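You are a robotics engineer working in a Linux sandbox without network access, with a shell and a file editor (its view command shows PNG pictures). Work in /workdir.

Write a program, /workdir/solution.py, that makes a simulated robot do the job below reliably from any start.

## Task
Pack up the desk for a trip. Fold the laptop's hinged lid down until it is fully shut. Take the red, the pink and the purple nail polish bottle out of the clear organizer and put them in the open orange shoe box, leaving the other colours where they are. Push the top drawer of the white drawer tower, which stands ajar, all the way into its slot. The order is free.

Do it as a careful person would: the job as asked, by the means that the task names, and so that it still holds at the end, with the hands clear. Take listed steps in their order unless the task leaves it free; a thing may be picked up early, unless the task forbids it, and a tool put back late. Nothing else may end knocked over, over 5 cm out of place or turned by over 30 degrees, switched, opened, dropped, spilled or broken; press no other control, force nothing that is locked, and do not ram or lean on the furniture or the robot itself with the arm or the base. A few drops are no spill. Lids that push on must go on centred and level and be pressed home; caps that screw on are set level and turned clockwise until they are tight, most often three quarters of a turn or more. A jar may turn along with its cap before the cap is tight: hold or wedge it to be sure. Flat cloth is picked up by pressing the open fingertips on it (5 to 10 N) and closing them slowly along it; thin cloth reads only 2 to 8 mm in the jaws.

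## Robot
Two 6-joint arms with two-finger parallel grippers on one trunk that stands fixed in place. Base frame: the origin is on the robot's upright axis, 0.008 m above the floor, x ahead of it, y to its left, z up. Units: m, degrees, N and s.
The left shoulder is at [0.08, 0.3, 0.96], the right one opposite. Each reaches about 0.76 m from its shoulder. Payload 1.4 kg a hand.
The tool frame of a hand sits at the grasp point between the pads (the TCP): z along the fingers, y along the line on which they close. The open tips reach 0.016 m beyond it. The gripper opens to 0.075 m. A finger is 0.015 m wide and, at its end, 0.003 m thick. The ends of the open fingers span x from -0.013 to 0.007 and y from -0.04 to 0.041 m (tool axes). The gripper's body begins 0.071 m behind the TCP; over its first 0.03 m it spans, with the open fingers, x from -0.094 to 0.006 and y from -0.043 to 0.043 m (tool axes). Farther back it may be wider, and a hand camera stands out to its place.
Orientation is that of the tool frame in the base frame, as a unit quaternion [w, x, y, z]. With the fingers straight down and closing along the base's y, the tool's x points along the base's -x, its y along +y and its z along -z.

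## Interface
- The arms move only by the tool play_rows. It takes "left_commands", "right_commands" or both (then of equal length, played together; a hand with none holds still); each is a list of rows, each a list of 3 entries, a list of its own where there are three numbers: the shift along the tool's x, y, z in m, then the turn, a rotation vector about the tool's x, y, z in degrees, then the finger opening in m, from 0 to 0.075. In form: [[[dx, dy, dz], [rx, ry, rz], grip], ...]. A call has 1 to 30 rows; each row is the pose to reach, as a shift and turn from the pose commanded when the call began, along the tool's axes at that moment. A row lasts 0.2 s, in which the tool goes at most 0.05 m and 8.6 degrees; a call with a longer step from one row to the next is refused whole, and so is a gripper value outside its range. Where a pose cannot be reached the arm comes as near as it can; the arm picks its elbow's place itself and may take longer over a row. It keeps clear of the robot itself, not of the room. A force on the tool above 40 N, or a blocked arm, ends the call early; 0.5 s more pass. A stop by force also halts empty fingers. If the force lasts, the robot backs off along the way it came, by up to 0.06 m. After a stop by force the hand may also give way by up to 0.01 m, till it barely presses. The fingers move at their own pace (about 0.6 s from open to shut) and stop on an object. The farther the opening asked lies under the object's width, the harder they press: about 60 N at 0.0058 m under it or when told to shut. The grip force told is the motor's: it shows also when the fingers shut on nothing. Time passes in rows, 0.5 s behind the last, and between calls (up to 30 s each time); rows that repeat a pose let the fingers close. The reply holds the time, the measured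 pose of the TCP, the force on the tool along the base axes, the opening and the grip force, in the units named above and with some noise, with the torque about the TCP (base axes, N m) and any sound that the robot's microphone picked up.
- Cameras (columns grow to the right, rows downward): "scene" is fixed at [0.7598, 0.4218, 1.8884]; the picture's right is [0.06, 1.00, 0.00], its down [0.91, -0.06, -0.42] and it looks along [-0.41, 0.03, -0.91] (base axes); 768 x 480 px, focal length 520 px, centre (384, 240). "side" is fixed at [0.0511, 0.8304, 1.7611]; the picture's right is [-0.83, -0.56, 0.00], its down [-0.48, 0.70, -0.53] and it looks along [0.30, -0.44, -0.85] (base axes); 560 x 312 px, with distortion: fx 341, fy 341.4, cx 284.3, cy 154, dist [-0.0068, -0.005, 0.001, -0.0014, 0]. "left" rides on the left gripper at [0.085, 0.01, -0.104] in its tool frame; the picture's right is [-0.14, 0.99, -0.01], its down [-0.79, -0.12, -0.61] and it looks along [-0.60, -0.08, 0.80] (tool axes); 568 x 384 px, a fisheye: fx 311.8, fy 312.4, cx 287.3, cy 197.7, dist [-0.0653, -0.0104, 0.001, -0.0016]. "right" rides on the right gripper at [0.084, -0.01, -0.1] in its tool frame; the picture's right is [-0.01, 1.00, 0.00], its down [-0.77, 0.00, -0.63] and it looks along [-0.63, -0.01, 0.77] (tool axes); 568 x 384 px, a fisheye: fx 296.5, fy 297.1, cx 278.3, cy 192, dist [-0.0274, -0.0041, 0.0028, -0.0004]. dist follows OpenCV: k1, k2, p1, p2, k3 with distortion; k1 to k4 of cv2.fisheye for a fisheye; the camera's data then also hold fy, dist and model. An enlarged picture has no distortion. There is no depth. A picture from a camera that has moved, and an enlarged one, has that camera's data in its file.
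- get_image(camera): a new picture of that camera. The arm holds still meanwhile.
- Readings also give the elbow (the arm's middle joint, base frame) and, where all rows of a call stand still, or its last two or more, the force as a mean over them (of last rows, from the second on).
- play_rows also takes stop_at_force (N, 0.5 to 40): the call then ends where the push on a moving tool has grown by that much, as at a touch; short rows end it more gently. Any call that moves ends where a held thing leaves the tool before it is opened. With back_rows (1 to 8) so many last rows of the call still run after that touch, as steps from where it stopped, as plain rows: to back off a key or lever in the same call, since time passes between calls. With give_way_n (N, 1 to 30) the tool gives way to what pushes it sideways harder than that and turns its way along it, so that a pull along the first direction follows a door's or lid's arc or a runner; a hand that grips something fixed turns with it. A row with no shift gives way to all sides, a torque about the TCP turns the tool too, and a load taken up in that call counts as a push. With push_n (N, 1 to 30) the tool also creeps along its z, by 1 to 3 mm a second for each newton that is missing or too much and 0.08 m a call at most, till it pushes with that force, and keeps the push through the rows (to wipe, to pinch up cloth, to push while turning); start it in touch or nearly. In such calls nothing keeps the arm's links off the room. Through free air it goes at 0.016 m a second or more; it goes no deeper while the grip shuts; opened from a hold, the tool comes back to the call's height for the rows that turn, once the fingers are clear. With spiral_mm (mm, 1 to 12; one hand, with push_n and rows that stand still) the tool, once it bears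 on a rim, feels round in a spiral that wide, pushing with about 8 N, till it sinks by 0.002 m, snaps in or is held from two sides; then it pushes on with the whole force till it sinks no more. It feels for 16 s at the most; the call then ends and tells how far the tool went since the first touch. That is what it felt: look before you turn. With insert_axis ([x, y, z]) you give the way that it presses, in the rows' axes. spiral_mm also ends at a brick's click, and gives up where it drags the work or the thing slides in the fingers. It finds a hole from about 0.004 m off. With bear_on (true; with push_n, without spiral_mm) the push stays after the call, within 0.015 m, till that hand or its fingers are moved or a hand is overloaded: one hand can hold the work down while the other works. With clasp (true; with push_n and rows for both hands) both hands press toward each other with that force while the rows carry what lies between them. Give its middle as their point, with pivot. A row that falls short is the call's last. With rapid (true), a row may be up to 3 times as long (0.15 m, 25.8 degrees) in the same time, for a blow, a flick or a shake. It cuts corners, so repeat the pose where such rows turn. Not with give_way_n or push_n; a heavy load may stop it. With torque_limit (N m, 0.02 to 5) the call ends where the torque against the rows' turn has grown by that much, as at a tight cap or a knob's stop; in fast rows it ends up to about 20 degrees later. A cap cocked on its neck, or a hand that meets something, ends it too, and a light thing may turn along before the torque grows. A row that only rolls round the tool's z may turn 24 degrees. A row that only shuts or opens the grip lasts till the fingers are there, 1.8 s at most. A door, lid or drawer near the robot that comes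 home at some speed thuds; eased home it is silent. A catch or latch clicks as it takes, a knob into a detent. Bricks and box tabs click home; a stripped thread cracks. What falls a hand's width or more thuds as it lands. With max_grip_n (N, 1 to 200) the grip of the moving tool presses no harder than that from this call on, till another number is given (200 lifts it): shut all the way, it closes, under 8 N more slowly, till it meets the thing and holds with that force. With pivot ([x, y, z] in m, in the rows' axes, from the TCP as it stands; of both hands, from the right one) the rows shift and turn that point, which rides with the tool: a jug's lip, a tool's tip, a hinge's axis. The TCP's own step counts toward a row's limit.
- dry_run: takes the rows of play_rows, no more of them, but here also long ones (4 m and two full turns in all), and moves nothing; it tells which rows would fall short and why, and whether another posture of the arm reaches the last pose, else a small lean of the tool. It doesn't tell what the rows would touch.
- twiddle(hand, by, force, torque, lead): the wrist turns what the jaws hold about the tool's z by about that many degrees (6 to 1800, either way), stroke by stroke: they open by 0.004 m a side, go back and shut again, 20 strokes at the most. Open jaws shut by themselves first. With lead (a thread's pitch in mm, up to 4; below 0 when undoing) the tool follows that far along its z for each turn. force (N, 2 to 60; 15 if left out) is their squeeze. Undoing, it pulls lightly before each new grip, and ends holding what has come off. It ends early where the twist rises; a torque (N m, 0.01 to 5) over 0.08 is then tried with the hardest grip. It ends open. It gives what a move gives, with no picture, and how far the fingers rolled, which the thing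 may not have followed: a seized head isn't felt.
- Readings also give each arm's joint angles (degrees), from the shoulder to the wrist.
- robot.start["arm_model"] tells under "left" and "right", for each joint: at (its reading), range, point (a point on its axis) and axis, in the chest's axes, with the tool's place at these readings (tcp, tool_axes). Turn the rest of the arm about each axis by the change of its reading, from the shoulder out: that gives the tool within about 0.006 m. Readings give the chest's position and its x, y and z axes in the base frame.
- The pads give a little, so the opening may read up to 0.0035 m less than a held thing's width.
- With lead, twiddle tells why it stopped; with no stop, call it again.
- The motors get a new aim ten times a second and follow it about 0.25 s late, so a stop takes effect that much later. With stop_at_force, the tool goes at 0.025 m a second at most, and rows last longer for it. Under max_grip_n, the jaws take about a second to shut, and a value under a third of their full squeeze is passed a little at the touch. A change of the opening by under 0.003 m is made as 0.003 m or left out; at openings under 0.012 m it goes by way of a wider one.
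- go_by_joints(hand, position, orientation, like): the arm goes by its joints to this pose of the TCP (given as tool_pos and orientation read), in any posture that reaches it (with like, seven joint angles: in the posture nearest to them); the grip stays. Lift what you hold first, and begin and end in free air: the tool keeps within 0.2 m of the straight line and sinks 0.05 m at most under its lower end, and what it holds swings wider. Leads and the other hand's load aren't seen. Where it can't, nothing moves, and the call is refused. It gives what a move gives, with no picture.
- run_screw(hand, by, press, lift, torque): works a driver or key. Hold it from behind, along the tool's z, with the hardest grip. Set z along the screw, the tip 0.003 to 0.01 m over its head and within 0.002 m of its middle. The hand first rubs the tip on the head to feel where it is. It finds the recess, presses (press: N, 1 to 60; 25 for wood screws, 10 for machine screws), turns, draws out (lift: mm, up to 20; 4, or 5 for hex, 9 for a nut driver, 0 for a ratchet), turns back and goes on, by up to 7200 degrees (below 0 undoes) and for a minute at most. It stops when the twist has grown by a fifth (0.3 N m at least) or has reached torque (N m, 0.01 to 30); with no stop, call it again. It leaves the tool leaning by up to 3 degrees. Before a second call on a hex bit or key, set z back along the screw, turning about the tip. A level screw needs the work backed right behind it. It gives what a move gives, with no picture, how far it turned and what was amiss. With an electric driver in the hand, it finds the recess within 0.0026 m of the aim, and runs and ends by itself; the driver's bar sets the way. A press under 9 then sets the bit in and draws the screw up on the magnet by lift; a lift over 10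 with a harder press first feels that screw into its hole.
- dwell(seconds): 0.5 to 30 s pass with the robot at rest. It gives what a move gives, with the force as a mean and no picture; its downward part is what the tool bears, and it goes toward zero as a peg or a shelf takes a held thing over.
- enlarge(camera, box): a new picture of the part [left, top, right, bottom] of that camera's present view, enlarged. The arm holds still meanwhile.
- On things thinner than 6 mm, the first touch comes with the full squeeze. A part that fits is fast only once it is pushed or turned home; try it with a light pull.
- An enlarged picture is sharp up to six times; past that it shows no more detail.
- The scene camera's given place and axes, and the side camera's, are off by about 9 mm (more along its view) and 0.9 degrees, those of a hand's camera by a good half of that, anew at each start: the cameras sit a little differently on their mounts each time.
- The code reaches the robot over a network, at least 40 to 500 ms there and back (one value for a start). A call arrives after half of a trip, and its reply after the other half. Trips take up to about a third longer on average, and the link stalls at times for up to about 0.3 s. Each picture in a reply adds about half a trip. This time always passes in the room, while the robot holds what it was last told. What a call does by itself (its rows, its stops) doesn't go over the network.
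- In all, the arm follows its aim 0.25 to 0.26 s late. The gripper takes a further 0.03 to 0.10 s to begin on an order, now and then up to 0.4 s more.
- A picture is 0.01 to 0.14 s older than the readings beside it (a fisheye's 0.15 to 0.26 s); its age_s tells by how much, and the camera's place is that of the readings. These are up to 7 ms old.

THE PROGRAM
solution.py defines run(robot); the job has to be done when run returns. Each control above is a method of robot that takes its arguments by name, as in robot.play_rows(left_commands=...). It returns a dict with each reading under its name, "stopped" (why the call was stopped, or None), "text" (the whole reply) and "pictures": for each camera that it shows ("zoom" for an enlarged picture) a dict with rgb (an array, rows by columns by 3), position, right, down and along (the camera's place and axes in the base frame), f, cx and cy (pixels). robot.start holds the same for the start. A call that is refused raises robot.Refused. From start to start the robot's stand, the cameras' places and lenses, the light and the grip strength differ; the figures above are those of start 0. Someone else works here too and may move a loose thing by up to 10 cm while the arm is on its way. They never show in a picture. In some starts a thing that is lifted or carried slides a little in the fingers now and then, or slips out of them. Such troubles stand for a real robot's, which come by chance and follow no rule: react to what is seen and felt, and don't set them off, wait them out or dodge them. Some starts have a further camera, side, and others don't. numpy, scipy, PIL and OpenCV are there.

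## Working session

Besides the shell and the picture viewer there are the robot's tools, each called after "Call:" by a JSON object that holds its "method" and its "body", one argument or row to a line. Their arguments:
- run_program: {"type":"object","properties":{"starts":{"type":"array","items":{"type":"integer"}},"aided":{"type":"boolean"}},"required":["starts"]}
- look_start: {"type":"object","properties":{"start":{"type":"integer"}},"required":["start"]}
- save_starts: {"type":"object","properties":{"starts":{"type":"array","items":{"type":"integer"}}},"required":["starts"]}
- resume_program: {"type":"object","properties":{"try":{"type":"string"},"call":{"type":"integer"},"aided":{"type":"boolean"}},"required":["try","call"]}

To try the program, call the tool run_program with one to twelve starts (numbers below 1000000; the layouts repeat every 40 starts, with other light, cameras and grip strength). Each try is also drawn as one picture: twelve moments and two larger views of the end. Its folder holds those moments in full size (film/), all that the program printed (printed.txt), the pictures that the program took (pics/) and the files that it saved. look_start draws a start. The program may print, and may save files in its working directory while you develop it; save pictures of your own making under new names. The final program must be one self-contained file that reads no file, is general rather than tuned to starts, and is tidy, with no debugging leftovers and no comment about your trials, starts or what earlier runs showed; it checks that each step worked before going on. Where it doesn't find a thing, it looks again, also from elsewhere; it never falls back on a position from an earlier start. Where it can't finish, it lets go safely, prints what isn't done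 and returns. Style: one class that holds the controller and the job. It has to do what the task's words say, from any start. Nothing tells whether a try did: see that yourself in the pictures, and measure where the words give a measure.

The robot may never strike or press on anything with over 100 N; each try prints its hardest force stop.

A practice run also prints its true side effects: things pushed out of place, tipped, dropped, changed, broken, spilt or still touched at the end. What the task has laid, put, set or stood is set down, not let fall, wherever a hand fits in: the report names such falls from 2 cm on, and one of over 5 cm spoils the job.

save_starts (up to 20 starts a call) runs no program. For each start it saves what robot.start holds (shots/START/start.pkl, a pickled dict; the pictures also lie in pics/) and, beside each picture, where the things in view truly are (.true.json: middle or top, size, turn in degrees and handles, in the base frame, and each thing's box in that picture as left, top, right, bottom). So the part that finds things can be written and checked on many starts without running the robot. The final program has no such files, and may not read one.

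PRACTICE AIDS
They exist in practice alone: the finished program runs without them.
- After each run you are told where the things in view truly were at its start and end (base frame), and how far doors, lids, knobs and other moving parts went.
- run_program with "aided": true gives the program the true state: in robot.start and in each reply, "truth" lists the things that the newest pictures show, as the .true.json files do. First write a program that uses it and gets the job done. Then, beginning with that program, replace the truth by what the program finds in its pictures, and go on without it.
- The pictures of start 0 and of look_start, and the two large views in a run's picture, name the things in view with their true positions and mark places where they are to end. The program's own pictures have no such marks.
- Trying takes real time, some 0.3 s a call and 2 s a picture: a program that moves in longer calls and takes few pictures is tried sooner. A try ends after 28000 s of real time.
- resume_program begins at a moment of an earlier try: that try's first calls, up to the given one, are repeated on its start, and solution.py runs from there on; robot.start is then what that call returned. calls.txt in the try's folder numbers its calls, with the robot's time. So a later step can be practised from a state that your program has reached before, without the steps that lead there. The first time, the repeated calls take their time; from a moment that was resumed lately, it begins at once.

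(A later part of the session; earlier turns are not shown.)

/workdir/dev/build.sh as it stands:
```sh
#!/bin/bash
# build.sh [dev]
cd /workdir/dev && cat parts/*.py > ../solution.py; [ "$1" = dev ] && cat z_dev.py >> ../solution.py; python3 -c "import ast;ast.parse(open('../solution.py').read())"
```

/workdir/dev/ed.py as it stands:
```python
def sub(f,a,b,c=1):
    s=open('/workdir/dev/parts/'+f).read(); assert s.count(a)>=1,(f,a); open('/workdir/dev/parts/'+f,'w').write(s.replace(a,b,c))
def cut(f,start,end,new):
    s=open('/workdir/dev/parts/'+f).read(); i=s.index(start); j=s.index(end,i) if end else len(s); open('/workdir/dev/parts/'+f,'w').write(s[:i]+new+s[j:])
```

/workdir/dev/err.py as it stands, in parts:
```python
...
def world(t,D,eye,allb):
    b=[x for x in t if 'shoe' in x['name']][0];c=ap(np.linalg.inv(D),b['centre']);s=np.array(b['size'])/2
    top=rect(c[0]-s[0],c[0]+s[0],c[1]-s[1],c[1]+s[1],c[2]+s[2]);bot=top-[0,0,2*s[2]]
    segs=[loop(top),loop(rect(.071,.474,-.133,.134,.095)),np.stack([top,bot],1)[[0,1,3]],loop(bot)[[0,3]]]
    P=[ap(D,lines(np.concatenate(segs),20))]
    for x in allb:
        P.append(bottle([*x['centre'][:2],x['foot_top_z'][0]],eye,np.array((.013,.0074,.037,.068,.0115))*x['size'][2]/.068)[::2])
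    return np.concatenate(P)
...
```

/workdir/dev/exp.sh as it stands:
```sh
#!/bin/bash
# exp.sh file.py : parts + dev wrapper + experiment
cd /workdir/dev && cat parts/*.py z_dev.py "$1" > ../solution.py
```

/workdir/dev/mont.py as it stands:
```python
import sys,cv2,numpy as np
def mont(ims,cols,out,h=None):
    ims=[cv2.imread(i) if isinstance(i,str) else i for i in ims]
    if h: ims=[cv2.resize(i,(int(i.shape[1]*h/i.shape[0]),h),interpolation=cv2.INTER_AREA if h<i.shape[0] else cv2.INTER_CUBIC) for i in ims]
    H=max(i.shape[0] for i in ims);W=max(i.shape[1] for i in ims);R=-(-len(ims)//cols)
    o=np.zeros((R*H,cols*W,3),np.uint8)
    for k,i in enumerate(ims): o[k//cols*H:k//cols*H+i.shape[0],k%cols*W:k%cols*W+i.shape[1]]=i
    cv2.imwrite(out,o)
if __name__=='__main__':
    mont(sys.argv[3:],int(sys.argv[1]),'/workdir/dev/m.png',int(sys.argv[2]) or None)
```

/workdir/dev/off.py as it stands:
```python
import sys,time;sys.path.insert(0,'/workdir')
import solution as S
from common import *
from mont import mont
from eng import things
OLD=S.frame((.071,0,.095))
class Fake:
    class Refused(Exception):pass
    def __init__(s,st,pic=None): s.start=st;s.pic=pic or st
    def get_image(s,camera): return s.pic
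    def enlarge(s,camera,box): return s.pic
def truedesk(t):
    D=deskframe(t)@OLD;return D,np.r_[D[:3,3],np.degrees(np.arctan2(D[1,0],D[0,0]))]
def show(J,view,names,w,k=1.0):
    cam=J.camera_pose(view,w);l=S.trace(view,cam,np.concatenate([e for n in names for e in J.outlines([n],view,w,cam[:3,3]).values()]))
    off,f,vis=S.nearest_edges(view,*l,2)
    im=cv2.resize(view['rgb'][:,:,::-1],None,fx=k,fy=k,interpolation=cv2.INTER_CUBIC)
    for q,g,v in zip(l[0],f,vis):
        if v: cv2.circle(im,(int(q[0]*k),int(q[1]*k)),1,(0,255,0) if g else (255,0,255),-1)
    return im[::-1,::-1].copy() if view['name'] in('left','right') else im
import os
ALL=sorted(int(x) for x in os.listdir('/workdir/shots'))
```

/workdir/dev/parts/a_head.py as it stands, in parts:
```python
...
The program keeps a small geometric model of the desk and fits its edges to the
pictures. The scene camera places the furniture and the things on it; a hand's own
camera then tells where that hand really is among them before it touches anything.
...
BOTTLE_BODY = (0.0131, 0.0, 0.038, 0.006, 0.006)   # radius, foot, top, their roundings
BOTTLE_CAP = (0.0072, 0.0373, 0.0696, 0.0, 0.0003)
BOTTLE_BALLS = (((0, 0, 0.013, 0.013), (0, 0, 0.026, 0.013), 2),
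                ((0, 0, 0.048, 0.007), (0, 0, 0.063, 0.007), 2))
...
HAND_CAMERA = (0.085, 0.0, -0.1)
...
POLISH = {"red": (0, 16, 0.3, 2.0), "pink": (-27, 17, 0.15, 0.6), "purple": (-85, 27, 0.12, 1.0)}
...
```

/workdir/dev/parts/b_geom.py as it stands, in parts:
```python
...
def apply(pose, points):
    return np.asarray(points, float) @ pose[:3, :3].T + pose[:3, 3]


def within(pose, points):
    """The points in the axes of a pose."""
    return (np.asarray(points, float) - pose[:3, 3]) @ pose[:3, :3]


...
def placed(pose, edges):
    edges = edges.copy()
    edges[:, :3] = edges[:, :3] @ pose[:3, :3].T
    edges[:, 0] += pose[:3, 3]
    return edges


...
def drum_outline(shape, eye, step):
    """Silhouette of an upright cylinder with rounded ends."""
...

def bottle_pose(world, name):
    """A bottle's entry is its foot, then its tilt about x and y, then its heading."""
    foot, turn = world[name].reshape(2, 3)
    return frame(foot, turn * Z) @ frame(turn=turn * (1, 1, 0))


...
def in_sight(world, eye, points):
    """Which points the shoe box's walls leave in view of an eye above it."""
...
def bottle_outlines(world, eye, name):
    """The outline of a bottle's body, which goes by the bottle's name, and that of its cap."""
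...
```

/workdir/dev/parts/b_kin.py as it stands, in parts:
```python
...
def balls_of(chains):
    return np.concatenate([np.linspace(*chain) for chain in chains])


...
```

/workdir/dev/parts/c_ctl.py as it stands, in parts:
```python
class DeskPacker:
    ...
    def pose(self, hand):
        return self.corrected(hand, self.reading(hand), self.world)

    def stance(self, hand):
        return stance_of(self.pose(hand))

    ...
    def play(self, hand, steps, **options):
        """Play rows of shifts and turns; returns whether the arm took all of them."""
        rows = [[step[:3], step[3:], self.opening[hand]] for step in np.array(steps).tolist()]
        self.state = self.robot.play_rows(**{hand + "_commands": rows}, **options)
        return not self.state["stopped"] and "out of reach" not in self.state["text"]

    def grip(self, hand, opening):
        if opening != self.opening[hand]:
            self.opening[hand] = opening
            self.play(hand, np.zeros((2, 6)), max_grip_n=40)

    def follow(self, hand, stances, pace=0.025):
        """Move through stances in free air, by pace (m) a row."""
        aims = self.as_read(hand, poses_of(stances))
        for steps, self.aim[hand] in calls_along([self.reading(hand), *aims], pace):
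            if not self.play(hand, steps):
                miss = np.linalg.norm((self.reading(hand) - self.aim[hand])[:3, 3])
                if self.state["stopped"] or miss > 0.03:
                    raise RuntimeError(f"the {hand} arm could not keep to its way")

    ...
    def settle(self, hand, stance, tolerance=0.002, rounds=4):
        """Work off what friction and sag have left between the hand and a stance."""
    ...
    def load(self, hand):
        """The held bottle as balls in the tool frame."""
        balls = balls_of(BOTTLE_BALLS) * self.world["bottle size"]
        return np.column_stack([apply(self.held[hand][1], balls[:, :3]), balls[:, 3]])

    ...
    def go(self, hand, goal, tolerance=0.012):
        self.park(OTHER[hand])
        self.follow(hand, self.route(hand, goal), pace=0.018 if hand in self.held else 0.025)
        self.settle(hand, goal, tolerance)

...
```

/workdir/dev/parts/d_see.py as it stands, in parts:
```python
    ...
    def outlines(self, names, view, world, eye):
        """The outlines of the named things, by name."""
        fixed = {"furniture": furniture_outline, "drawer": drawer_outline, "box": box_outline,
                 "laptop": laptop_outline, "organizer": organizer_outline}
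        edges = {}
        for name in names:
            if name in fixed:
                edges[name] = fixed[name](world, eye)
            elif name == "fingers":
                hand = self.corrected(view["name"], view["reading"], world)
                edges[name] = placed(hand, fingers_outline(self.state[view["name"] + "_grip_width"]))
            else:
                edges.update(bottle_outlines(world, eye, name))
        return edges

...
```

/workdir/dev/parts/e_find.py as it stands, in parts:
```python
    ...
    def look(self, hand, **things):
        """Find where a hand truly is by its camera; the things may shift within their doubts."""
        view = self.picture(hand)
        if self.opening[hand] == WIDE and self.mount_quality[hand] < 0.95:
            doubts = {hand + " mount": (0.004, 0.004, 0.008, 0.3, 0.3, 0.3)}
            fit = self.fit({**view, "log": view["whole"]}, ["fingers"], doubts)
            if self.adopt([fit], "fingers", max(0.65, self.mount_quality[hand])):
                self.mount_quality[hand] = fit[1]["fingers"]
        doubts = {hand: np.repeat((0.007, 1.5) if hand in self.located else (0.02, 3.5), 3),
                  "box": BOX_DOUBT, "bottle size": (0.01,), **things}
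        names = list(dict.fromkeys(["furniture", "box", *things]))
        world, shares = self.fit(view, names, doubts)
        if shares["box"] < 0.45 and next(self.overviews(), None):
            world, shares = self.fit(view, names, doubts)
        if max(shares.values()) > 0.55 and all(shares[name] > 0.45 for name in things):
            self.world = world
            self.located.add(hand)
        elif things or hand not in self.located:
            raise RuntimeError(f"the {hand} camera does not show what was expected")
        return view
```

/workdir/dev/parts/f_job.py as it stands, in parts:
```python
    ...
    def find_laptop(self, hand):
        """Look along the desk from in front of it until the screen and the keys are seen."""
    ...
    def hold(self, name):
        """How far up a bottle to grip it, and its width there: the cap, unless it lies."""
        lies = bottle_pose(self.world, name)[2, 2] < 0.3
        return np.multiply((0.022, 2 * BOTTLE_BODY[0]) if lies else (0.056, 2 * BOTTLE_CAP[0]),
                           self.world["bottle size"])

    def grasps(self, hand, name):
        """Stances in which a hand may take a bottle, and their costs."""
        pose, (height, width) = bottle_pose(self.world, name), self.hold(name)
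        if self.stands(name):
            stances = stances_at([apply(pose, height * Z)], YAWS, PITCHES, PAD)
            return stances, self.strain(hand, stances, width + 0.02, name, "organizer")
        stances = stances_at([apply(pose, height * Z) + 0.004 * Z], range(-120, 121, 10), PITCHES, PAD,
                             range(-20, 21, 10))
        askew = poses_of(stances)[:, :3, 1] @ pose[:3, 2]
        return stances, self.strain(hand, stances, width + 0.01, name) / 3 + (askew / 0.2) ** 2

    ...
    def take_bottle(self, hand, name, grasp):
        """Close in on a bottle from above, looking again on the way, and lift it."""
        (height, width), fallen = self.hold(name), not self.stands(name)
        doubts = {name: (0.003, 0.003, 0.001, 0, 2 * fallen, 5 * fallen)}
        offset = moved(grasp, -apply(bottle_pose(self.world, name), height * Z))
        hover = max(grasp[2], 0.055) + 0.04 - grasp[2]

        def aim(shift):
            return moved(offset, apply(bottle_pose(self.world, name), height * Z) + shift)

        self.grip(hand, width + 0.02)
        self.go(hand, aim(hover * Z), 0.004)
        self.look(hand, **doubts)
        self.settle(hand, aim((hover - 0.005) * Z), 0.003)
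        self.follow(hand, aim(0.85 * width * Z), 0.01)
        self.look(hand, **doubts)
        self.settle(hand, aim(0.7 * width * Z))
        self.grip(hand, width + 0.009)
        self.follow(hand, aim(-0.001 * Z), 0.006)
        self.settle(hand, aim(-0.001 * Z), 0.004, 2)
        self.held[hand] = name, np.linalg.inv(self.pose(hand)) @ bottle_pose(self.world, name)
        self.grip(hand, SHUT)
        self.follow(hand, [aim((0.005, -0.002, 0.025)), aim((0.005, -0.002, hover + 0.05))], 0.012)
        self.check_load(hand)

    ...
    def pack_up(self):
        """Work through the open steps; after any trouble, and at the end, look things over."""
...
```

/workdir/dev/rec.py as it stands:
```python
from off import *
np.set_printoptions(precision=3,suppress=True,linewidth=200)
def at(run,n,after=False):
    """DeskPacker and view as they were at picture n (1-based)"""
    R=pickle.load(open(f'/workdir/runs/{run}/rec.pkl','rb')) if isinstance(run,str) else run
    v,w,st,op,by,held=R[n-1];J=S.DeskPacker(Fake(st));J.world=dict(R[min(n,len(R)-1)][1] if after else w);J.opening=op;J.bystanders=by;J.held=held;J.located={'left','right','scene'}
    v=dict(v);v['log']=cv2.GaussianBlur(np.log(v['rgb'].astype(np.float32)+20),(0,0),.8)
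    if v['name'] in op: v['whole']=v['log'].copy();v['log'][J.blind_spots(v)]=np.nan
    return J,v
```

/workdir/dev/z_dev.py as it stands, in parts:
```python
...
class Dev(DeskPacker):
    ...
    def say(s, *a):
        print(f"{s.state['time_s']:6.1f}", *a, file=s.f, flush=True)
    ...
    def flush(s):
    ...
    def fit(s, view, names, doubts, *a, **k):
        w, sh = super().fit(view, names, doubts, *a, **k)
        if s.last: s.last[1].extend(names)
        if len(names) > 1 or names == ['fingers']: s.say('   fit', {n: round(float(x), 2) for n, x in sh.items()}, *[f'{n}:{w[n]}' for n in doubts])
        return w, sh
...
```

View /workdir/dev/m.png

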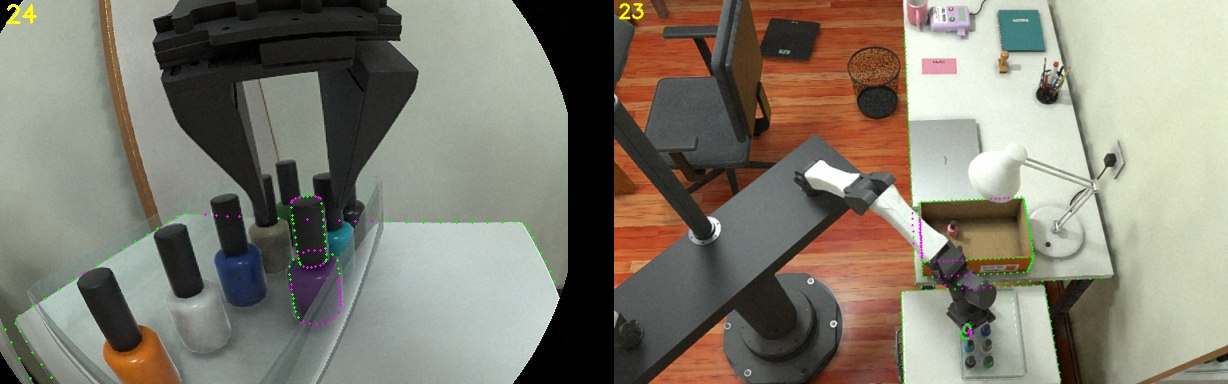

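```bash
cd /workdir/dev; ./build.sh; cat > t10.py <<'E'
from rec import *
ims=[]
for run,n in (('013_start14',24),('013_start43',22),('013_start43',27)):
    J,v=at(run,n);h='left'
    d={h:np.repeat((.007,1.5),3),'box':S.BOX_DOUBT,'bottle size':(.01,),'purple':(.003,.003,.001,0,0,0)}
    w,sh=J.fit(v,['furniture','box','purple'],d);print(sh,w['bottle size'],w[h],w[h+' mount'])
    im=show(J,v,['purple','fingers'],w,2.5);ims.append(im[350:900,520:940])
cv2.imwrite('m.png',np.hstack(ims))
import json
for s in (14,3):
    print([x.get('size') for x in json.load(open(f'../shots/{s}/pics/000_scene.true.json'))['things'] if 'polish' in x['name']][:3]) if isinstance(json.load(open(f'../shots/{s}/pics/000_scene.true.json')),dict) else print([x.get('size') for x in json.load(open(f'../shots/{s}/pics/000_scene.true.json')) if 'polish' in x['name']][:3])
E
python3 t10.py
```

```text
{'furniture': np.float64(0.8181818181818182), 'box': np.float64(0.0), 'purple': np.float64(0.4444444444444444)} [1.017] [-0.028 -0.     0.012  0.119 -0.356  0.509] [ 0.002  0.004 -0.005 -0.052 -0.076 -0.19 ]
{'furniture': np.float64(0.7169811320754716), 'box': np.float64(0.9210526315789473), 'purple': np.float64(0.8333333333333334)} [1.001] [ 0.009  0.003 -0.001 -0.161  3.745 -2.134] [-0.001  0.009 -0.009 -0.03   0.099  0.445]
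{'furniture': np.float64(0.5849056603773585), 'box': np.float64(0.7659574468085106), 'purple': np.float64(0.8055555555555556)} [0.997] [ 0.008  0.002 -0.001 -0.485  3.667 -1.692] [-0.001  0.009 -0.009 -0.03   0.099  0.445]
[[0.03, 0.03, 0.07], [0.03, 0.03, 0.07], [0.03, 0.03, 0.07]]
[[0.027, 0.027, 0.072], [0.027, 0.027, 0.072], [0.027, 0.027, 0.072]]
```

View /workdir/dev/m.png

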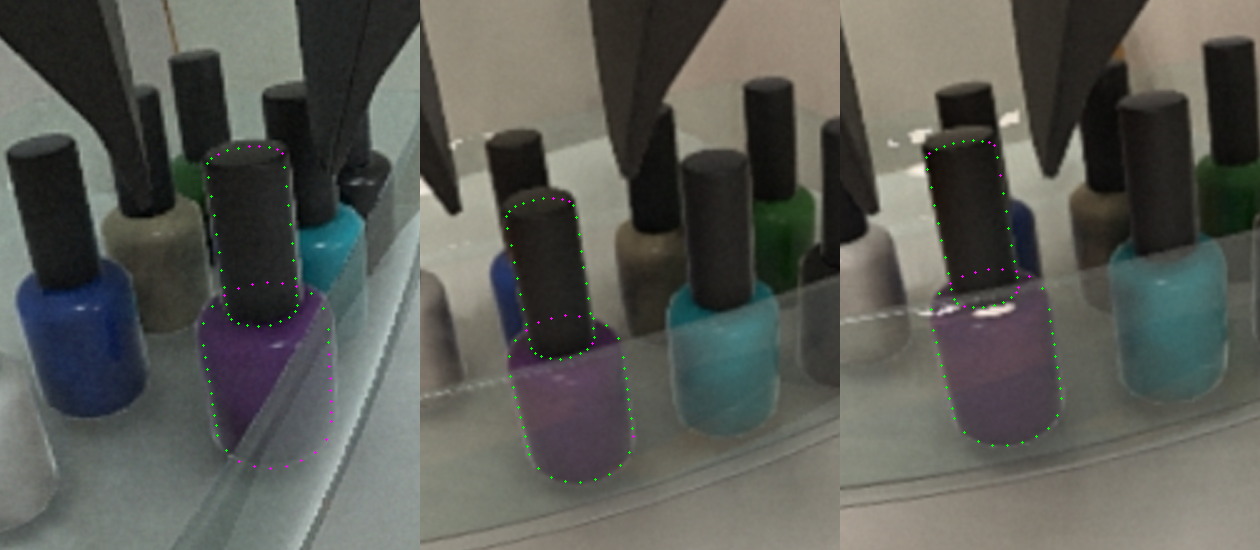

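```bash
cd /workdir; grep -l 'held thing left' runs/*/log.txt; for f in $(grep -l 'held thing left' runs/*/log.txt); do dev/lg $f | grep -B2 'held thing left' | cut -c1-90; done; echo; for f in runs/01[13]_*/log.txt; do dev/lg $f | awk '/> take_bottle/{n=$NF;t=1} t&&/g \.01[3-6]/{printf "%s %s %s %s| ",substr(n,1,3),$6,$8,$NF;t=0}'; echo $f | cut -c6-17; done; ls runs/013_start43/film
```

```text
runs/010_start24/log.txt
runs/013_start43/log.txt
 137.7 l 3 [.157 .09 .066] [ 33 1] F [-7 3 3] g .0232 
 138.9 l 2 [.158 .089 .067] [- 34 ] F [-5 3 2] g .0158 
 141.4 l 8 [.16 .089 .12] [- 33 1] F [  1] g .0 stopped in row 7 (left hand): the held thi
 141.4 !! take_bottle RuntimeError(the left arm was stopped: stopped in row 7 (left hand):
 197.1 l 3 [.181 .021 .065] [-15 34 ] F [-1 3 2] g .0235 
 198.5 l 2 [.182 .02 .066] [-15 34 -] F [1 - 2] g .0143 
 201.2 l 9 [.183 .019 .137] [-15 33 1] F [- - -] g .0 stopped in row 9 (left hand): the he
--
 224.1 l 3 [.18 .023 .063] [-7 38 ] F [-  2] g .0232 
 225.7 l 2 [.18 .023 .063] [-7 38 -] F [-1 1 1] g .0143 
 228.8 l 9 [.18 .024 .132] [-7 36 1] F [-1 - -1] g .0 stopped in row 9 (left hand): the he

red .061] 42 .0144| pin .065] 42 .0148| pur .064] 43 .0144| 011_start1/l
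red .062] 38 .0142| pin .062] 42 .014| pur .062] 42 .0142| 011_start10/
red .062] 34 .0144| pin .061] 30 .0144| pur .063] 34 .0143| 011_start3/l
red .06] 54 .0154| pin .057] 38 .0154| pin .06] 42 .0154| pur .062] 34 .0154| pur .059] 38 .0154| 011_start6/l
red .063] 34 .0158| pin .065] 35 .0158| pur .062] 34 .0158| 011_start8/l
red .065] 50 .0152| red .057] 38 .015| pin .066] 46 .0152| pin .062] 38 .0152| pur .062] 42 .0152| pur .062] 38 .015| 011_start9/l
red .061] 54 .0139| pin .061] 30 .0142| pin .062] 34 .0139| pur .064] 42 .0139| pur .057] 34 .0139| 013_start12/
red .065] 47 .0141| pin .066] 35 .0141| pin .059] 42 .0141| pur .06] 46 .0137| 013_start13/
red .064] 38 .016| pin .065] 38 .016| pur .065] 34 .016| 013_start14/
red .064] 34 .0149| pin .063] 38 .015| pur .064] 34 .015| 013_start15/
red .063] 38 .0146| pin .064] 38 .0143| pur .066] 34 .0143| pur .063] 38 .0143| pur .061] 38 .0143| 013_start43/
red .064] 30 .016| pin .065] 34 .0158| pur .065] 34 .0158| 013_start48/
00_0s.png
01_12s.png
02_38s.png
03_56s.png
04_79s.png
05_100s.png
06_130s.png
07_161s.png
08_192s.png
09_218s.png
10_260s.png
11_282s.png
```

```bash
cd /workdir/dev; python3 - <<'E'
import json,glob,numpy as np
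L=[];A=[]
for f in glob.glob('/workdir/shots/*/**/*scene.true.json',recursive=True):
    t=json.load(open(f)); t=t if isinstance(t,list) else t['things']
    s=[x['size'] for x in t if 'polish' in x['name'] and 'size' in x]
    A+=[x['now'] for x in t if x['name']=='laptop lid']
    if s: L.append((*np.min(s,0),*np.max(s,0)))
L=np.array(L);print(L.min(0),L.max(0),L.mean(0),np.corrcoef(L[:,0],L[:,2])[0,1],(L[:,3:]-L[:,:3]).max(0));print(min(A),max(A))
E
grep -n 'bottle size' parts/*.py | cut -c1-160
```

```text
[0.026 0.026 0.065 0.026 0.026 0.065] [0.03  0.03  0.076 0.03  0.03  0.076] [0.02792308 0.02792308 0.06909615 0.02792308 0.02792308 0.06909615] -0.07247347669526995 [0. 0. 0.]
64.7 84.3
parts/b_geom.py:204:        edges = placed(pose, drum_outline(shape * world["bottle size"], within(pose, eye), step))
parts/c_ctl.py:11:        self.world.update({"desk": np.zeros(4), "bottle size": np.ones(1)})
parts/c_ctl.py:155:            for radius, foot, top, *_ in np.array([BOTTLE_BODY, BOTTLE_CAP]) * world["bottle size"]:
parts/c_ctl.py:160:        balls = balls_of(BOTTLE_BALLS) * self.world["bottle size"]
parts/e_find.py:39:        levels = ORGANIZER_FLOOR + np.linspace(*BOTTLE_CAP[1:3], 4) * self.world["bottle size"]
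parts/e_find.py:107:            radius, foot, top, *_ = shape * self.world["bottle size"]
parts/e_find.py:199:                  "box": BOX_DOUBT, "bottle size": (0.01,), **things}
parts/f_job.py:104:                           self.world["bottle size"])
```

```bash
cd /workdir/dev; cat > /tmp/e.py <<'E'
import sys;sys.path.insert(0,'/workdir/dev')
from ed import *
sub('b_geom.py','drum_outline(shape * world["bottle size"], within','drum_outline(sized(world, shape), within')
sub('b_geom.py','def bottle_pose(','''def sized(world, shape):
    """The shape of a bottle's body or cap, scaled in width and height as the bottles were seen."""
    return shape * world["bottle size"][[0, 1, 1, 0, 0]]


def bottle_pose(''')
sub('c_ctl.py','"bottle size": np.ones(1)','"bottle size": np.ones(2)')
sub('c_ctl.py','in np.array([BOTTLE_BODY, BOTTLE_CAP]) * world["bottle size"]:','in sized(world, (BOTTLE_BODY, BOTTLE_CAP)):')
sub('c_ctl.py','balls_of(BOTTLE_BALLS) * self.world["bottle size"]','balls_of(BOTTLE_BALLS) * self.world["bottle size"][[0, 0, 1, 0]]')
sub('e_find.py','np.linspace(*BOTTLE_CAP[1:3], 4) * self.world["bottle size"]','np.linspace(*sized(self.world, BOTTLE_CAP)[1:3], 4)')
sub('e_find.py','shape * self.world["bottle size"]','sized(self.world, shape)')
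sub('e_find.py','"bottle size": (0.01,)','"bottle size": (0.02, 0.02)')
sub('e_find.py','''        if max(shares.values()) > 0.55 and all(shares[name] > 0.45 for name in things):''','''        seen = all(shares[name] > (0.3 if name in POLISH else 0.45) for name in things)
        if seen and max(shares.values()) > 0.55:''')
cut('f_job.py','        lies = bottle_pose(self.world, name)[2, 2] < 0.3','    def grasps(','''        lies = bottle_pose(self.world, name)[2, 2] < 0.3
        return ((0.022, 0.028) if lies else (0.056, 0.0144)) * self.world["bottle size"][::-1]

''')
sub('c_ctl.py','''                if self.state["stopped"] or miss > 0.03:
                    raise RuntimeError(f"the {hand} arm could not keep to its way")''','''                if self.state["stopped"] or miss > 0.03:
                    raise RuntimeError(self.state["stopped"] or f"the {hand} arm fell short")''')
E
python3 /tmp/e.py; ./build.sh; python3 t10.py; cat > x3.py <<'E'

class Drop(Dev):
    """lets one bottle fall on purpose; skips laptop pushing to save time"""
    dropped = 0
    def shut_drawer(s): s.shut.add('drawer')
    def shut_laptop(s): s.find_laptop('left'); s.shut.add('laptop')
    def follow(s, hand, stances, pace=0.025):
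        if hand in s.held and pace == 0.018 and len(stances) > 8 and not s.dropped and s.held[hand][0] == s.victim:
            s.dropped = 1; k = max(int(len(stances) * s.share), 1)
            super().follow(hand, stances[:k], pace)
            s.say('DROP', s.victim, s.share, s.stance(hand)); print('drop', s.victim, s.stance(hand))
            s.opening[hand] = 0.03; s.play(hand, [[0.004*j, 0.006*j, 0, 5*j, 0, 0] for j in (1,2,3)]); s.grip(hand, 0.0)
            raise RuntimeError('slipped')
        super().follow(hand, stances, pace)
def run(robot):
    d = Drop(robot); t = time.time(); r = np.random.default_rng(int(abs(robot.start['pictures']['scene']['position'][0])*1e4))
    d.victim = list(POLISH)[r.integers(3)]; d.share = r.uniform(0, .6)
    try: d.pack_up()
    except Exception: print(traceback.format_exc()[-500:]); d.say(traceback.format_exc())
    d.flush(); pickle.dump(d.rec, open('rec.pkl', 'wb')); print('t', d.state['time_s'], round(time.time() - t), 'pics', d.n)
E
./exp.sh x3.py
```

```text
Traceback (most recent call last):
  File "/workdir/dev/t10.py", line 6, in <module>
    w,sh=J.fit(v,['furniture','box','purple'],d);print(sh,w['bottle size'],w[h],w[h+' mount'])
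         ~~~~~^^^^^^^^^^^^^^^^^^^^^^^^^^^^^^^^^^
  File "/workdir/solution.py", line 874, in fit
    lines, _ = traced(seeds[0])
               ~~~~~~^^^^^^^^^^
  File "/workdir/solution.py", line 846, in traced
    edges = self.outlines(names, view, trial, camera[:3, 3])
  File "/workdir/solution.py", line 825, in outlines
    edges.update(bottle_outlines(world, eye, name))
    ~~~~~~~~~~~~^^^^^^^^^^^^^^^^^^^^^^^^^^^^^^^^^^^
  File "/workdir/solution.py", line 291, in bottle_outlines
    edges = placed(pose, drum_outline(sized(world, shape), within(pose, eye), step))
                                      ~~~~~^^^^^^^^^^^^^^
  File "/workdir/solution.py", line 257, in sized
    return shape * world["bottle size"][[0, 1, 1, 0, 0]]
                   ~~~~~~~~~~~~~~~~~~~~^^^^^^^^^^^^^^^^^
IndexError: index 1 is out of bounds for axis 0 with size 1
```

Call:
{"method": "run_program", "body": {
  "starts": [1,3,6,10],
  "aided": true
}}

```text
start 1: the program ran to its end; ended at 202 s after 125 calls; force stops 0; side effects: none; picture: runs/014_start1/film.png
truly, at the start (base frame, m): laptop lid middle [0.359, 0.726, 0.881], turned to 67.7 degrees (shut 0.0, open 125.0); nail polish bottle middle [0.611, 0.303, 0.788], turned 173.0 degrees; shoe box middle [0.537, 0.497, 0.82], turned 40.0 degrees; nail polish bottle middle [0.647, 0.286, 0.788], turned -164.0 degrees; nail polish bottle middle [0.679, 0.259, 0.788], turned -73.0 degrees; top drawer tower drawer middle [0.625, 0.225, 0.64], slid to 0.05 (shut 0.0, open 0.274); laptop middle [0.305, 0.681, 0.769], turned -50.0 degrees; rent card middle [0.037, 1.011, 0.762], turned 38.0 degrees
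truly, at the end (base frame, m): laptop lid middle [0.359, 0.726, 0.881], turned to 67.7 degrees (shut 0.0, open 125.0); nail polish bottle middle [0.519, 0.43, 0.798], turned -165.0 degrees; shoe box middle [0.537, 0.497, 0.82], turned 40.0 degrees; nail polish bottle middle [0.477, 0.446, 0.798], turned -165.0 degrees; nail polish bottle middle [0.466, 0.494, 0.798], turned -6.0 degrees; top drawer tower drawer middle [0.625, 0.225, 0.64], slid to 0.05 (shut 0.0, open 0.274)
truly, parts that move: laptop lid turns from 0 (shut) to 125 (open) degrees: 67.7 at the start, 67.7 to 67.7 on the way, 67.7 at the end; top drawer tower drawer slides from 0 (shut) to 274 (open) mm: 50 at the start, 50 to 50 on the way, 50 at the end; desk lamp switch slides from 0 (shut) to 2 (open) mm: -0 at the start, -0 to -0 on the way, -0 at the end
drop pink [  0.15    0.041   0.142 -36.823  39.793   0.113]
Could not put the pink bottle in the box this time: slipped
t 201.6 275 pics 36

start 3: the program ran to its end; ended at 224 s after 125 calls; force stops 0; side effects: nail polish bottle was dropped, not set down; nail polish bottle was let fall 15 cm into its place; picture: runs/014_start3/film.png
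truly, at the start (base frame, m): laptop lid middle [0.228, 0.715, 0.872], turned to 65.4 degrees (shut 0.0, open 125.0); nail polish bottle middle [0.554, 0.393, 0.783], turned 137.0 degrees; shoe box middle [0.438, 0.515, 0.81], turned 48.0 degrees; nail polish bottle middle [0.573, 0.358, 0.783], turned 31.0 degrees; nail polish bottle middle [0.601, 0.331, 0.783], turned -70.0 degrees; top drawer tower drawer middle [0.562, 0.257, 0.632], slid to 0.05 (shut 0.0, open 0.274); laptop middle [0.184, 0.666, 0.761], turned -42.0 degrees; rent card middle [-0.126, 0.957, 0.754], turned 46.0 degrees
truly, at the end (base frame, m): laptop lid middle [0.228, 0.715, 0.872], turned to 65.4 degrees (shut 0.0, open 125.0); nail polish bottle middle [0.514, 0.363, 0.757], turned -154.0 degrees; shoe box middle [0.437, 0.516, 0.81], turned 48.0 degrees; nail polish bottle middle [0.427, 0.441, 0.793], turned 24.0 degrees; nail polish bottle middle [0.366, 0.495, 0.793], turned -42.0 degrees; top drawer tower drawer middle [0.562, 0.257, 0.632], slid to 0.05 (shut 0.0, open 0.274); nail polish bottle middle [0.625, 0.3, 0.783], turned -52.0 degrees; thread spool middle [0.454, 0.242, 0.618], turned -35.0 degrees
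truly, parts that move: laptop lid turns from 0 (shut) to 125 (open) degrees: 65.4 at the start, 65.4 to 65.4 on the way, 65.4 at the end; top drawer tower drawer slides from 0 (shut) to 274 (open) mm: 50 at the start, 50 to 50 on the way, 50 at the end; desk lamp switch slides from 0 (shut) to 2 (open) mm: -0 at the start, -0 to -0 on the way, -0 at the end
drop red [ 0.169  0.139  0.211 -7.767 34.015  0.866]
Could not put the red bottle in the box this time: slipped
Could not put the red bottle in the box this time: the left camera does not show what was expected
Could not put the red bottle in the box this time: the left camera does not show what was expected
Could not put the red bottle in the box this time: the left camera does not show what was expected
Not done: put the red bottle in the box
t 221.1 310 pics 44

start 6: the program ran to its end; ended at 286 s after 160 calls; force stops 0; side effects: none; picture: runs/014_start6/film.png
truly, at the start (base frame, m): laptop lid middle [0.69, 0.359, 0.893], turned to 74.7 degrees (shut 0.0, open 125.0); nail polish bottle middle [0.646, -0.109, 0.797], turned -22.0 degrees; shoe box middle [0.671, 0.069, 0.826], turned 1.0 degrees; nail polish bottle middle [0.642, -0.152, 0.797], turned 36.0 degrees; nail polish bottle middle [0.639, -0.191, 0.797], turned -119.0 degrees; top drawer tower drawer middle [0.567, -0.198, 0.648], slid to 0.05 (shut 0.0, open 0.274); nail polish bottle middle [0.642, -0.27, 0.797], turned -90.0 degrees; thread spool middle [0.485, -0.266, 0.634], turned -81.0 degrees; nail polish bottle middle [0.642, -0.232, 0.797], turned -90.0 degrees; thread spool middle [0.484, -0.221, 0.634], turned -101.0 degrees; thread spool middle [0.531, -0.265, 0.634], turned -96.0 degrees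; thread spool middle [0.479, -0.175, 0.634], turned -103.0 degrees; thread spool middle [0.53, -0.218, 0.634], turned -80.0 degrees; nail polish bottle middle [0.688, -0.272, 0.797], turned -90.0 degrees; thread spool middle [0.533, -0.171, 0.634], turned -91.0 degrees; nail polish bottle middle [0.688, -0.232, 0.797], turned -90.0 degrees
truly, at the end (base frame, m): laptop lid middle [0.69, 0.359, 0.893], turned to 74.7 degrees (shut 0.0, open 125.0); nail polish bottle middle [0.637, 0.031, 0.807], turned -23.0 degrees; shoe box middle [0.671, 0.069, 0.826], turned 1.0 degrees; nail polish bottle middle [0.628, 0.071, 0.807], turned 52.0 degrees; nail polish bottle middle [0.58, 0.071, 0.807], turned -111.0 degrees; top drawer tower drawer middle [0.567, -0.198, 0.648], slid to 0.05 (shut 0.0, open 0.274)
truly, parts that move: laptop lid turns from 0 (shut) to 125 (open) degrees: 74.7 at the start, 74.7 to 74.7 on the way, 74.7 at the end; top drawer tower drawer slides from 0 (shut) to 274 (open) mm: 50 at the start, 50 to 50 on the way, 50 at the end
drop purple [ 0.162  0.007  0.131  7.534 31.417 -0.112]
Could not put the purple bottle in the box this time: slipped
t 285.2 366 pics 35

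start 10: the program ran to its end; ended at 202 s after 127 calls; force stops 0; side effects: none; picture: runs/014_start10/film.png
truly, at the start (base frame, m): laptop lid middle [0.354, 0.777, 0.892], turned to 71.3 degrees (shut 0.0, open 125.0); nail polish bottle middle [0.61, 0.375, 0.802], turned 35.0 degrees; shoe box middle [0.523, 0.54, 0.829], turned 39.0 degrees; nail polish bottle middle [0.638, 0.343, 0.802], turned 84.0 degrees; nail polish bottle middle [0.664, 0.314, 0.802], turned 168.0 degrees; top drawer tower drawer middle [0.606, 0.266, 0.649], slid to 0.05 (shut 0.0, open 0.274); laptop middle [0.295, 0.728, 0.778], turned -51.0 degrees; rent card middle [0.034, 1.064, 0.771], turned 37.0 degrees
truly, at the end (base frame, m): laptop lid middle [0.354, 0.777, 0.892], turned to 71.3 degrees (shut 0.0, open 125.0); nail polish bottle middle [0.49, 0.465, 0.812], turned 36.0 degrees; shoe box middle [0.523, 0.54, 0.829], turned 39.0 degrees; nail polish bottle middle [0.452, 0.536, 0.812], turned 91.0 degrees; nail polish bottle middle [0.473, 0.503, 0.812], turned 166.0 degrees; top drawer tower drawer middle [0.606, 0.266, 0.649], slid to 0.05 (shut 0.0, open 0.274)
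truly, parts that move: laptop lid turns from 0 (shut) to 125 (open) degrees: 71.3 at the start, 71.3 to 71.3 on the way, 71.3 at the end; top drawer tower drawer slides from 0 (shut) to 274 (open) mm: 50 at the start, 50 to 50 on the way, 50 at the end; desk lamp switch slides from 0 (shut) to 2 (open) mm: -0 at the start, -0 to -0 on the way, -0 at the end
drop purple [  0.165   0.037   0.184 -20.218  43.163  -0.998]
Could not put the purple bottle in the box this time: slipped
t 201.6 273 pics 29
```

```bash
cd /workdir; W=150 dev/sm 014_start3 'DROP' 200 | grep -i 'red\|!!\|pic' | head -40; dev/lg runs/014_start3/log.txt | grep -B12 -m1 '!! .*does not show' | cut -c1-170
```

```text
 53.1 DROP red .5173751334084704 [.169 .139 .211 -7.767 34.015 .866]
 56.2 !! put_bottle RuntimeError(slipped)
 59.9 pic 10 scene 
 59.9 pic 11 scene [311, 215, 585, 480]
 59.9 < find_bottle red ((.4362500808743489), ([.155, .134, .007,  , 66.051, 251.404])) .8s
 59.9 pic 12 side 
 59.9 pic 13 side [246, 130, 461, 311]
 59.9 < find_bottle red ((.561846415201823), ([.156, .142, .013,  , 90 , 255.8])) .7s
 69.2 pic 14 left 
 76.1 pic 15 left 
 79.2 pic 16 left 
 89.2 pic 17 left 
 93.7 pic 18 left 
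 107.5 pic 19 left 
 112.0 pic 20 left 
 119.1 pic 21 left 
 122.2 pic 22 left 
 130.8 pic 23 left 
 136.7 pic 24 left 
 150.0 pic 25 left 
 150.0 < plan_transfer red (left, ([.15 , .123, .022, -100 , 10 , 10]), None) 1.0s
 154.4 pic 26 left 
 154.4 < find_bottle red ((.7), ([.163, .138, .013,  , 90 , 247.245])) .7s
 154.4 < plan_transfer red (left, ([.155, .119, .022, -110 , 10 , ]), None) 1.0s
 154.4 > take_bottle left red
 164.3 pic 27 left 
 164.3 fit {furniture: .12, box: .86, red: .0} left:[-.019 .03 .002 .681 1.56 -6.152] S[.982 .99] red:[.163 .139 .013  90.628 249.861]
 164.3 !! take_bottle RuntimeError(the left camera does not show what was expected)
 169.5 pic 28 scene 
 169.5 pic 29 scene [311, 215, 585, 480]
 169.5 < find_bottle red ((.4739378090979095), ([.163, .138, .013,  , 90 , 243.714])) .9s
 169.5 pic 30 side 
 169.5 pic 31 side [246, 130, 461, 311]
 169.5 < find_bottle red ((.584387430368652), ([.156, .142, .013,  , 90 , 255.945])) .7s
 169.5 < plan_transfer red (left, ([.151, .123, .022, -90 , 10 , ]), None) 1.0s
 178.3 pic 32 left 
 178.3 < find_bottle red ((.69384765625), ([.163, .138, .013,  , 90 , 248.124])) 1.2s
 178.3 < plan_transfer red (left, ([.155, .12 , .022, -100 , 10 , ]), None) 1.1s
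 178.3 > take_bottle left red
 188.7 pic 33 left 
 154.4 l 10 [.096 .143 .177] [-1 11 -] F [-4 4 -2] g .0743 
 154.4 pic 26 left 
 154.4 fit {furniture: .93, box: .98} left:[-.015 .028 .001 -1.042 2.898 -3.722] box:[.209 .266 -.51 .987] S[.984 .994]
 154.4 < find_bottle red ((.7), ([.163, .138, .013,  , 90 , 247.245])) .7s
 154.4 < plan_transfer red (left, ([.155, .119, .022, -110 , 10 , ]), None) 1.0s
 154.4 > take_bottle left red
 158.0 l 2 [.097 .147 .18] [- 11 1] F [-2 4 -] g .0473 
 158.0 route left [.155 .119 .095 -110 10 ] n 36 gap .015 at 35 obst 44 of 45 .4s
 163.3 l 21 [.155 .114 .099] [-110 10 1] F [4 -4 2] g .0473 
 164.3 l 2 [.155 .12 .095] [-110 10 -] F [-1 -1 1] g .0473 
 164.3 pic 27 left 
 164.3 fit {furniture: .12, box: .86, red: .0} left:[-.019 .03 .002 .681 1.56 -6.152] box:[.209 .266 -.537 .987] S[.982 .99] red:[.163 .139 .013  90.628 249.861]
 164.3 !! take_bottle RuntimeError(the left camera does not show what was expected)
```

```bash
cd /workdir; python3 dev/mont.py 2 384 runs/014_start3/v026.jpg runs/014_start3/v027.jpg
```

```text
(no output)
```

View /workdir/dev/m.png

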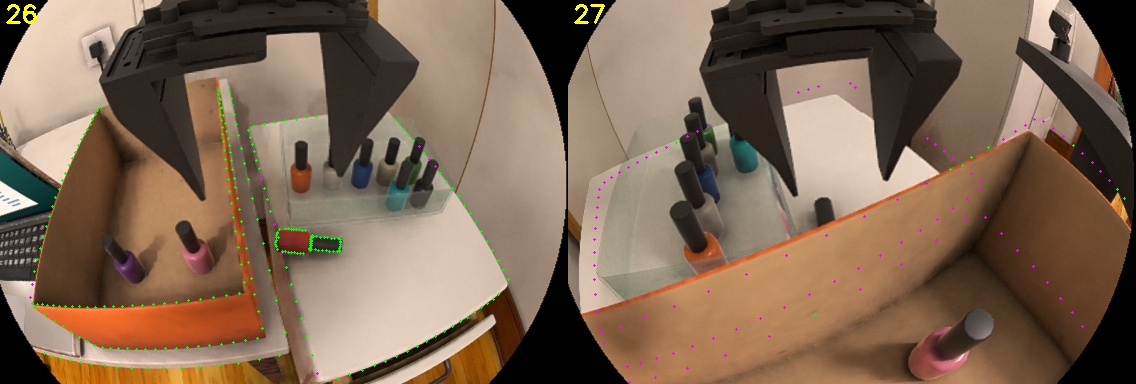

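```bash
cd /workdir/dev; cat > /tmp/e.py <<'E'
import sys;sys.path.insert(0,'/workdir/dev')
from ed import *
sub('b_geom.py','''        edges = placed(pose, drum_outline(sized(world, shape), within(pose, eye), step))
        edges[:, 3] *= in_sight(world, eye, edges[:, 0])[:, None]
        yield label, edges
''','''        yield label, placed(pose, drum_outline(sized(world, shape), within(pose, eye), step))
''')
sub('d_see.py','''                edges.update(bottle_outlines(world, eye, name))
        return edges
''','''                edges.update(bottle_outlines(world, eye, name))
        for name in edges.keys() - {"box", "fingers"} if "box" in world else ():
            edges[name][:, 3] *= in_sight(world, eye, edges[name][:, 0])[:, None]
        return edges
''')
sub('d_see.py','"""The outlines of the named things, by name."""','"""The outlines of the named things, by name, as far as the shoe box leaves them in view."""')
sub('f_job.py','''        self.grip(hand, width + 0.02)
        self.go(hand, aim(hover * Z), 0.004)
        self.look(hand, **doubts)
''','''        def look():
            eye, foot = apply(self.pose(hand), HAND_CAMERA), self.world[name][:3]
            self.look(hand, **doubts if in_sight(self.world, eye, foot) else {})

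        self.grip(hand, width + 0.02)
        self.go(hand, aim(hover * Z), 0.004)
        look()
''')
sub('f_job.py','''        self.look(hand, **doubts)
        self.settle(hand, aim(0.7''','''        look()
        self.settle(hand, aim(0.7''')
s=open('/workdir/dev/x3.py').read()
s=s.replace("s.opening[hand] = 0.03; s.play(hand, [[0.004*j, 0.006*j, 0, 5*j, 0, 0] for j in (1,2,3)]); s.grip(hand, 0.0)","super().follow(hand, s.stance(hand) + [0,0,0,0,*s.tilt]); s.grip(hand, 0.03); s.grip(hand, 0.0)")
s=s.replace("d.share = r.uniform(0, .6)","d.share = r.uniform(0, .6); a = r.uniform(0, 6.3); d.tilt = (0, 0) if abs(d.share - .5174) < 1e-3 else (25*np.cos(a), 25*np.sin(a))")
open('/workdir/dev/x3.py','w').write(s)
E
python3 /tmp/e.py; ./exp.sh x3.py
```

```text
(no output)
```

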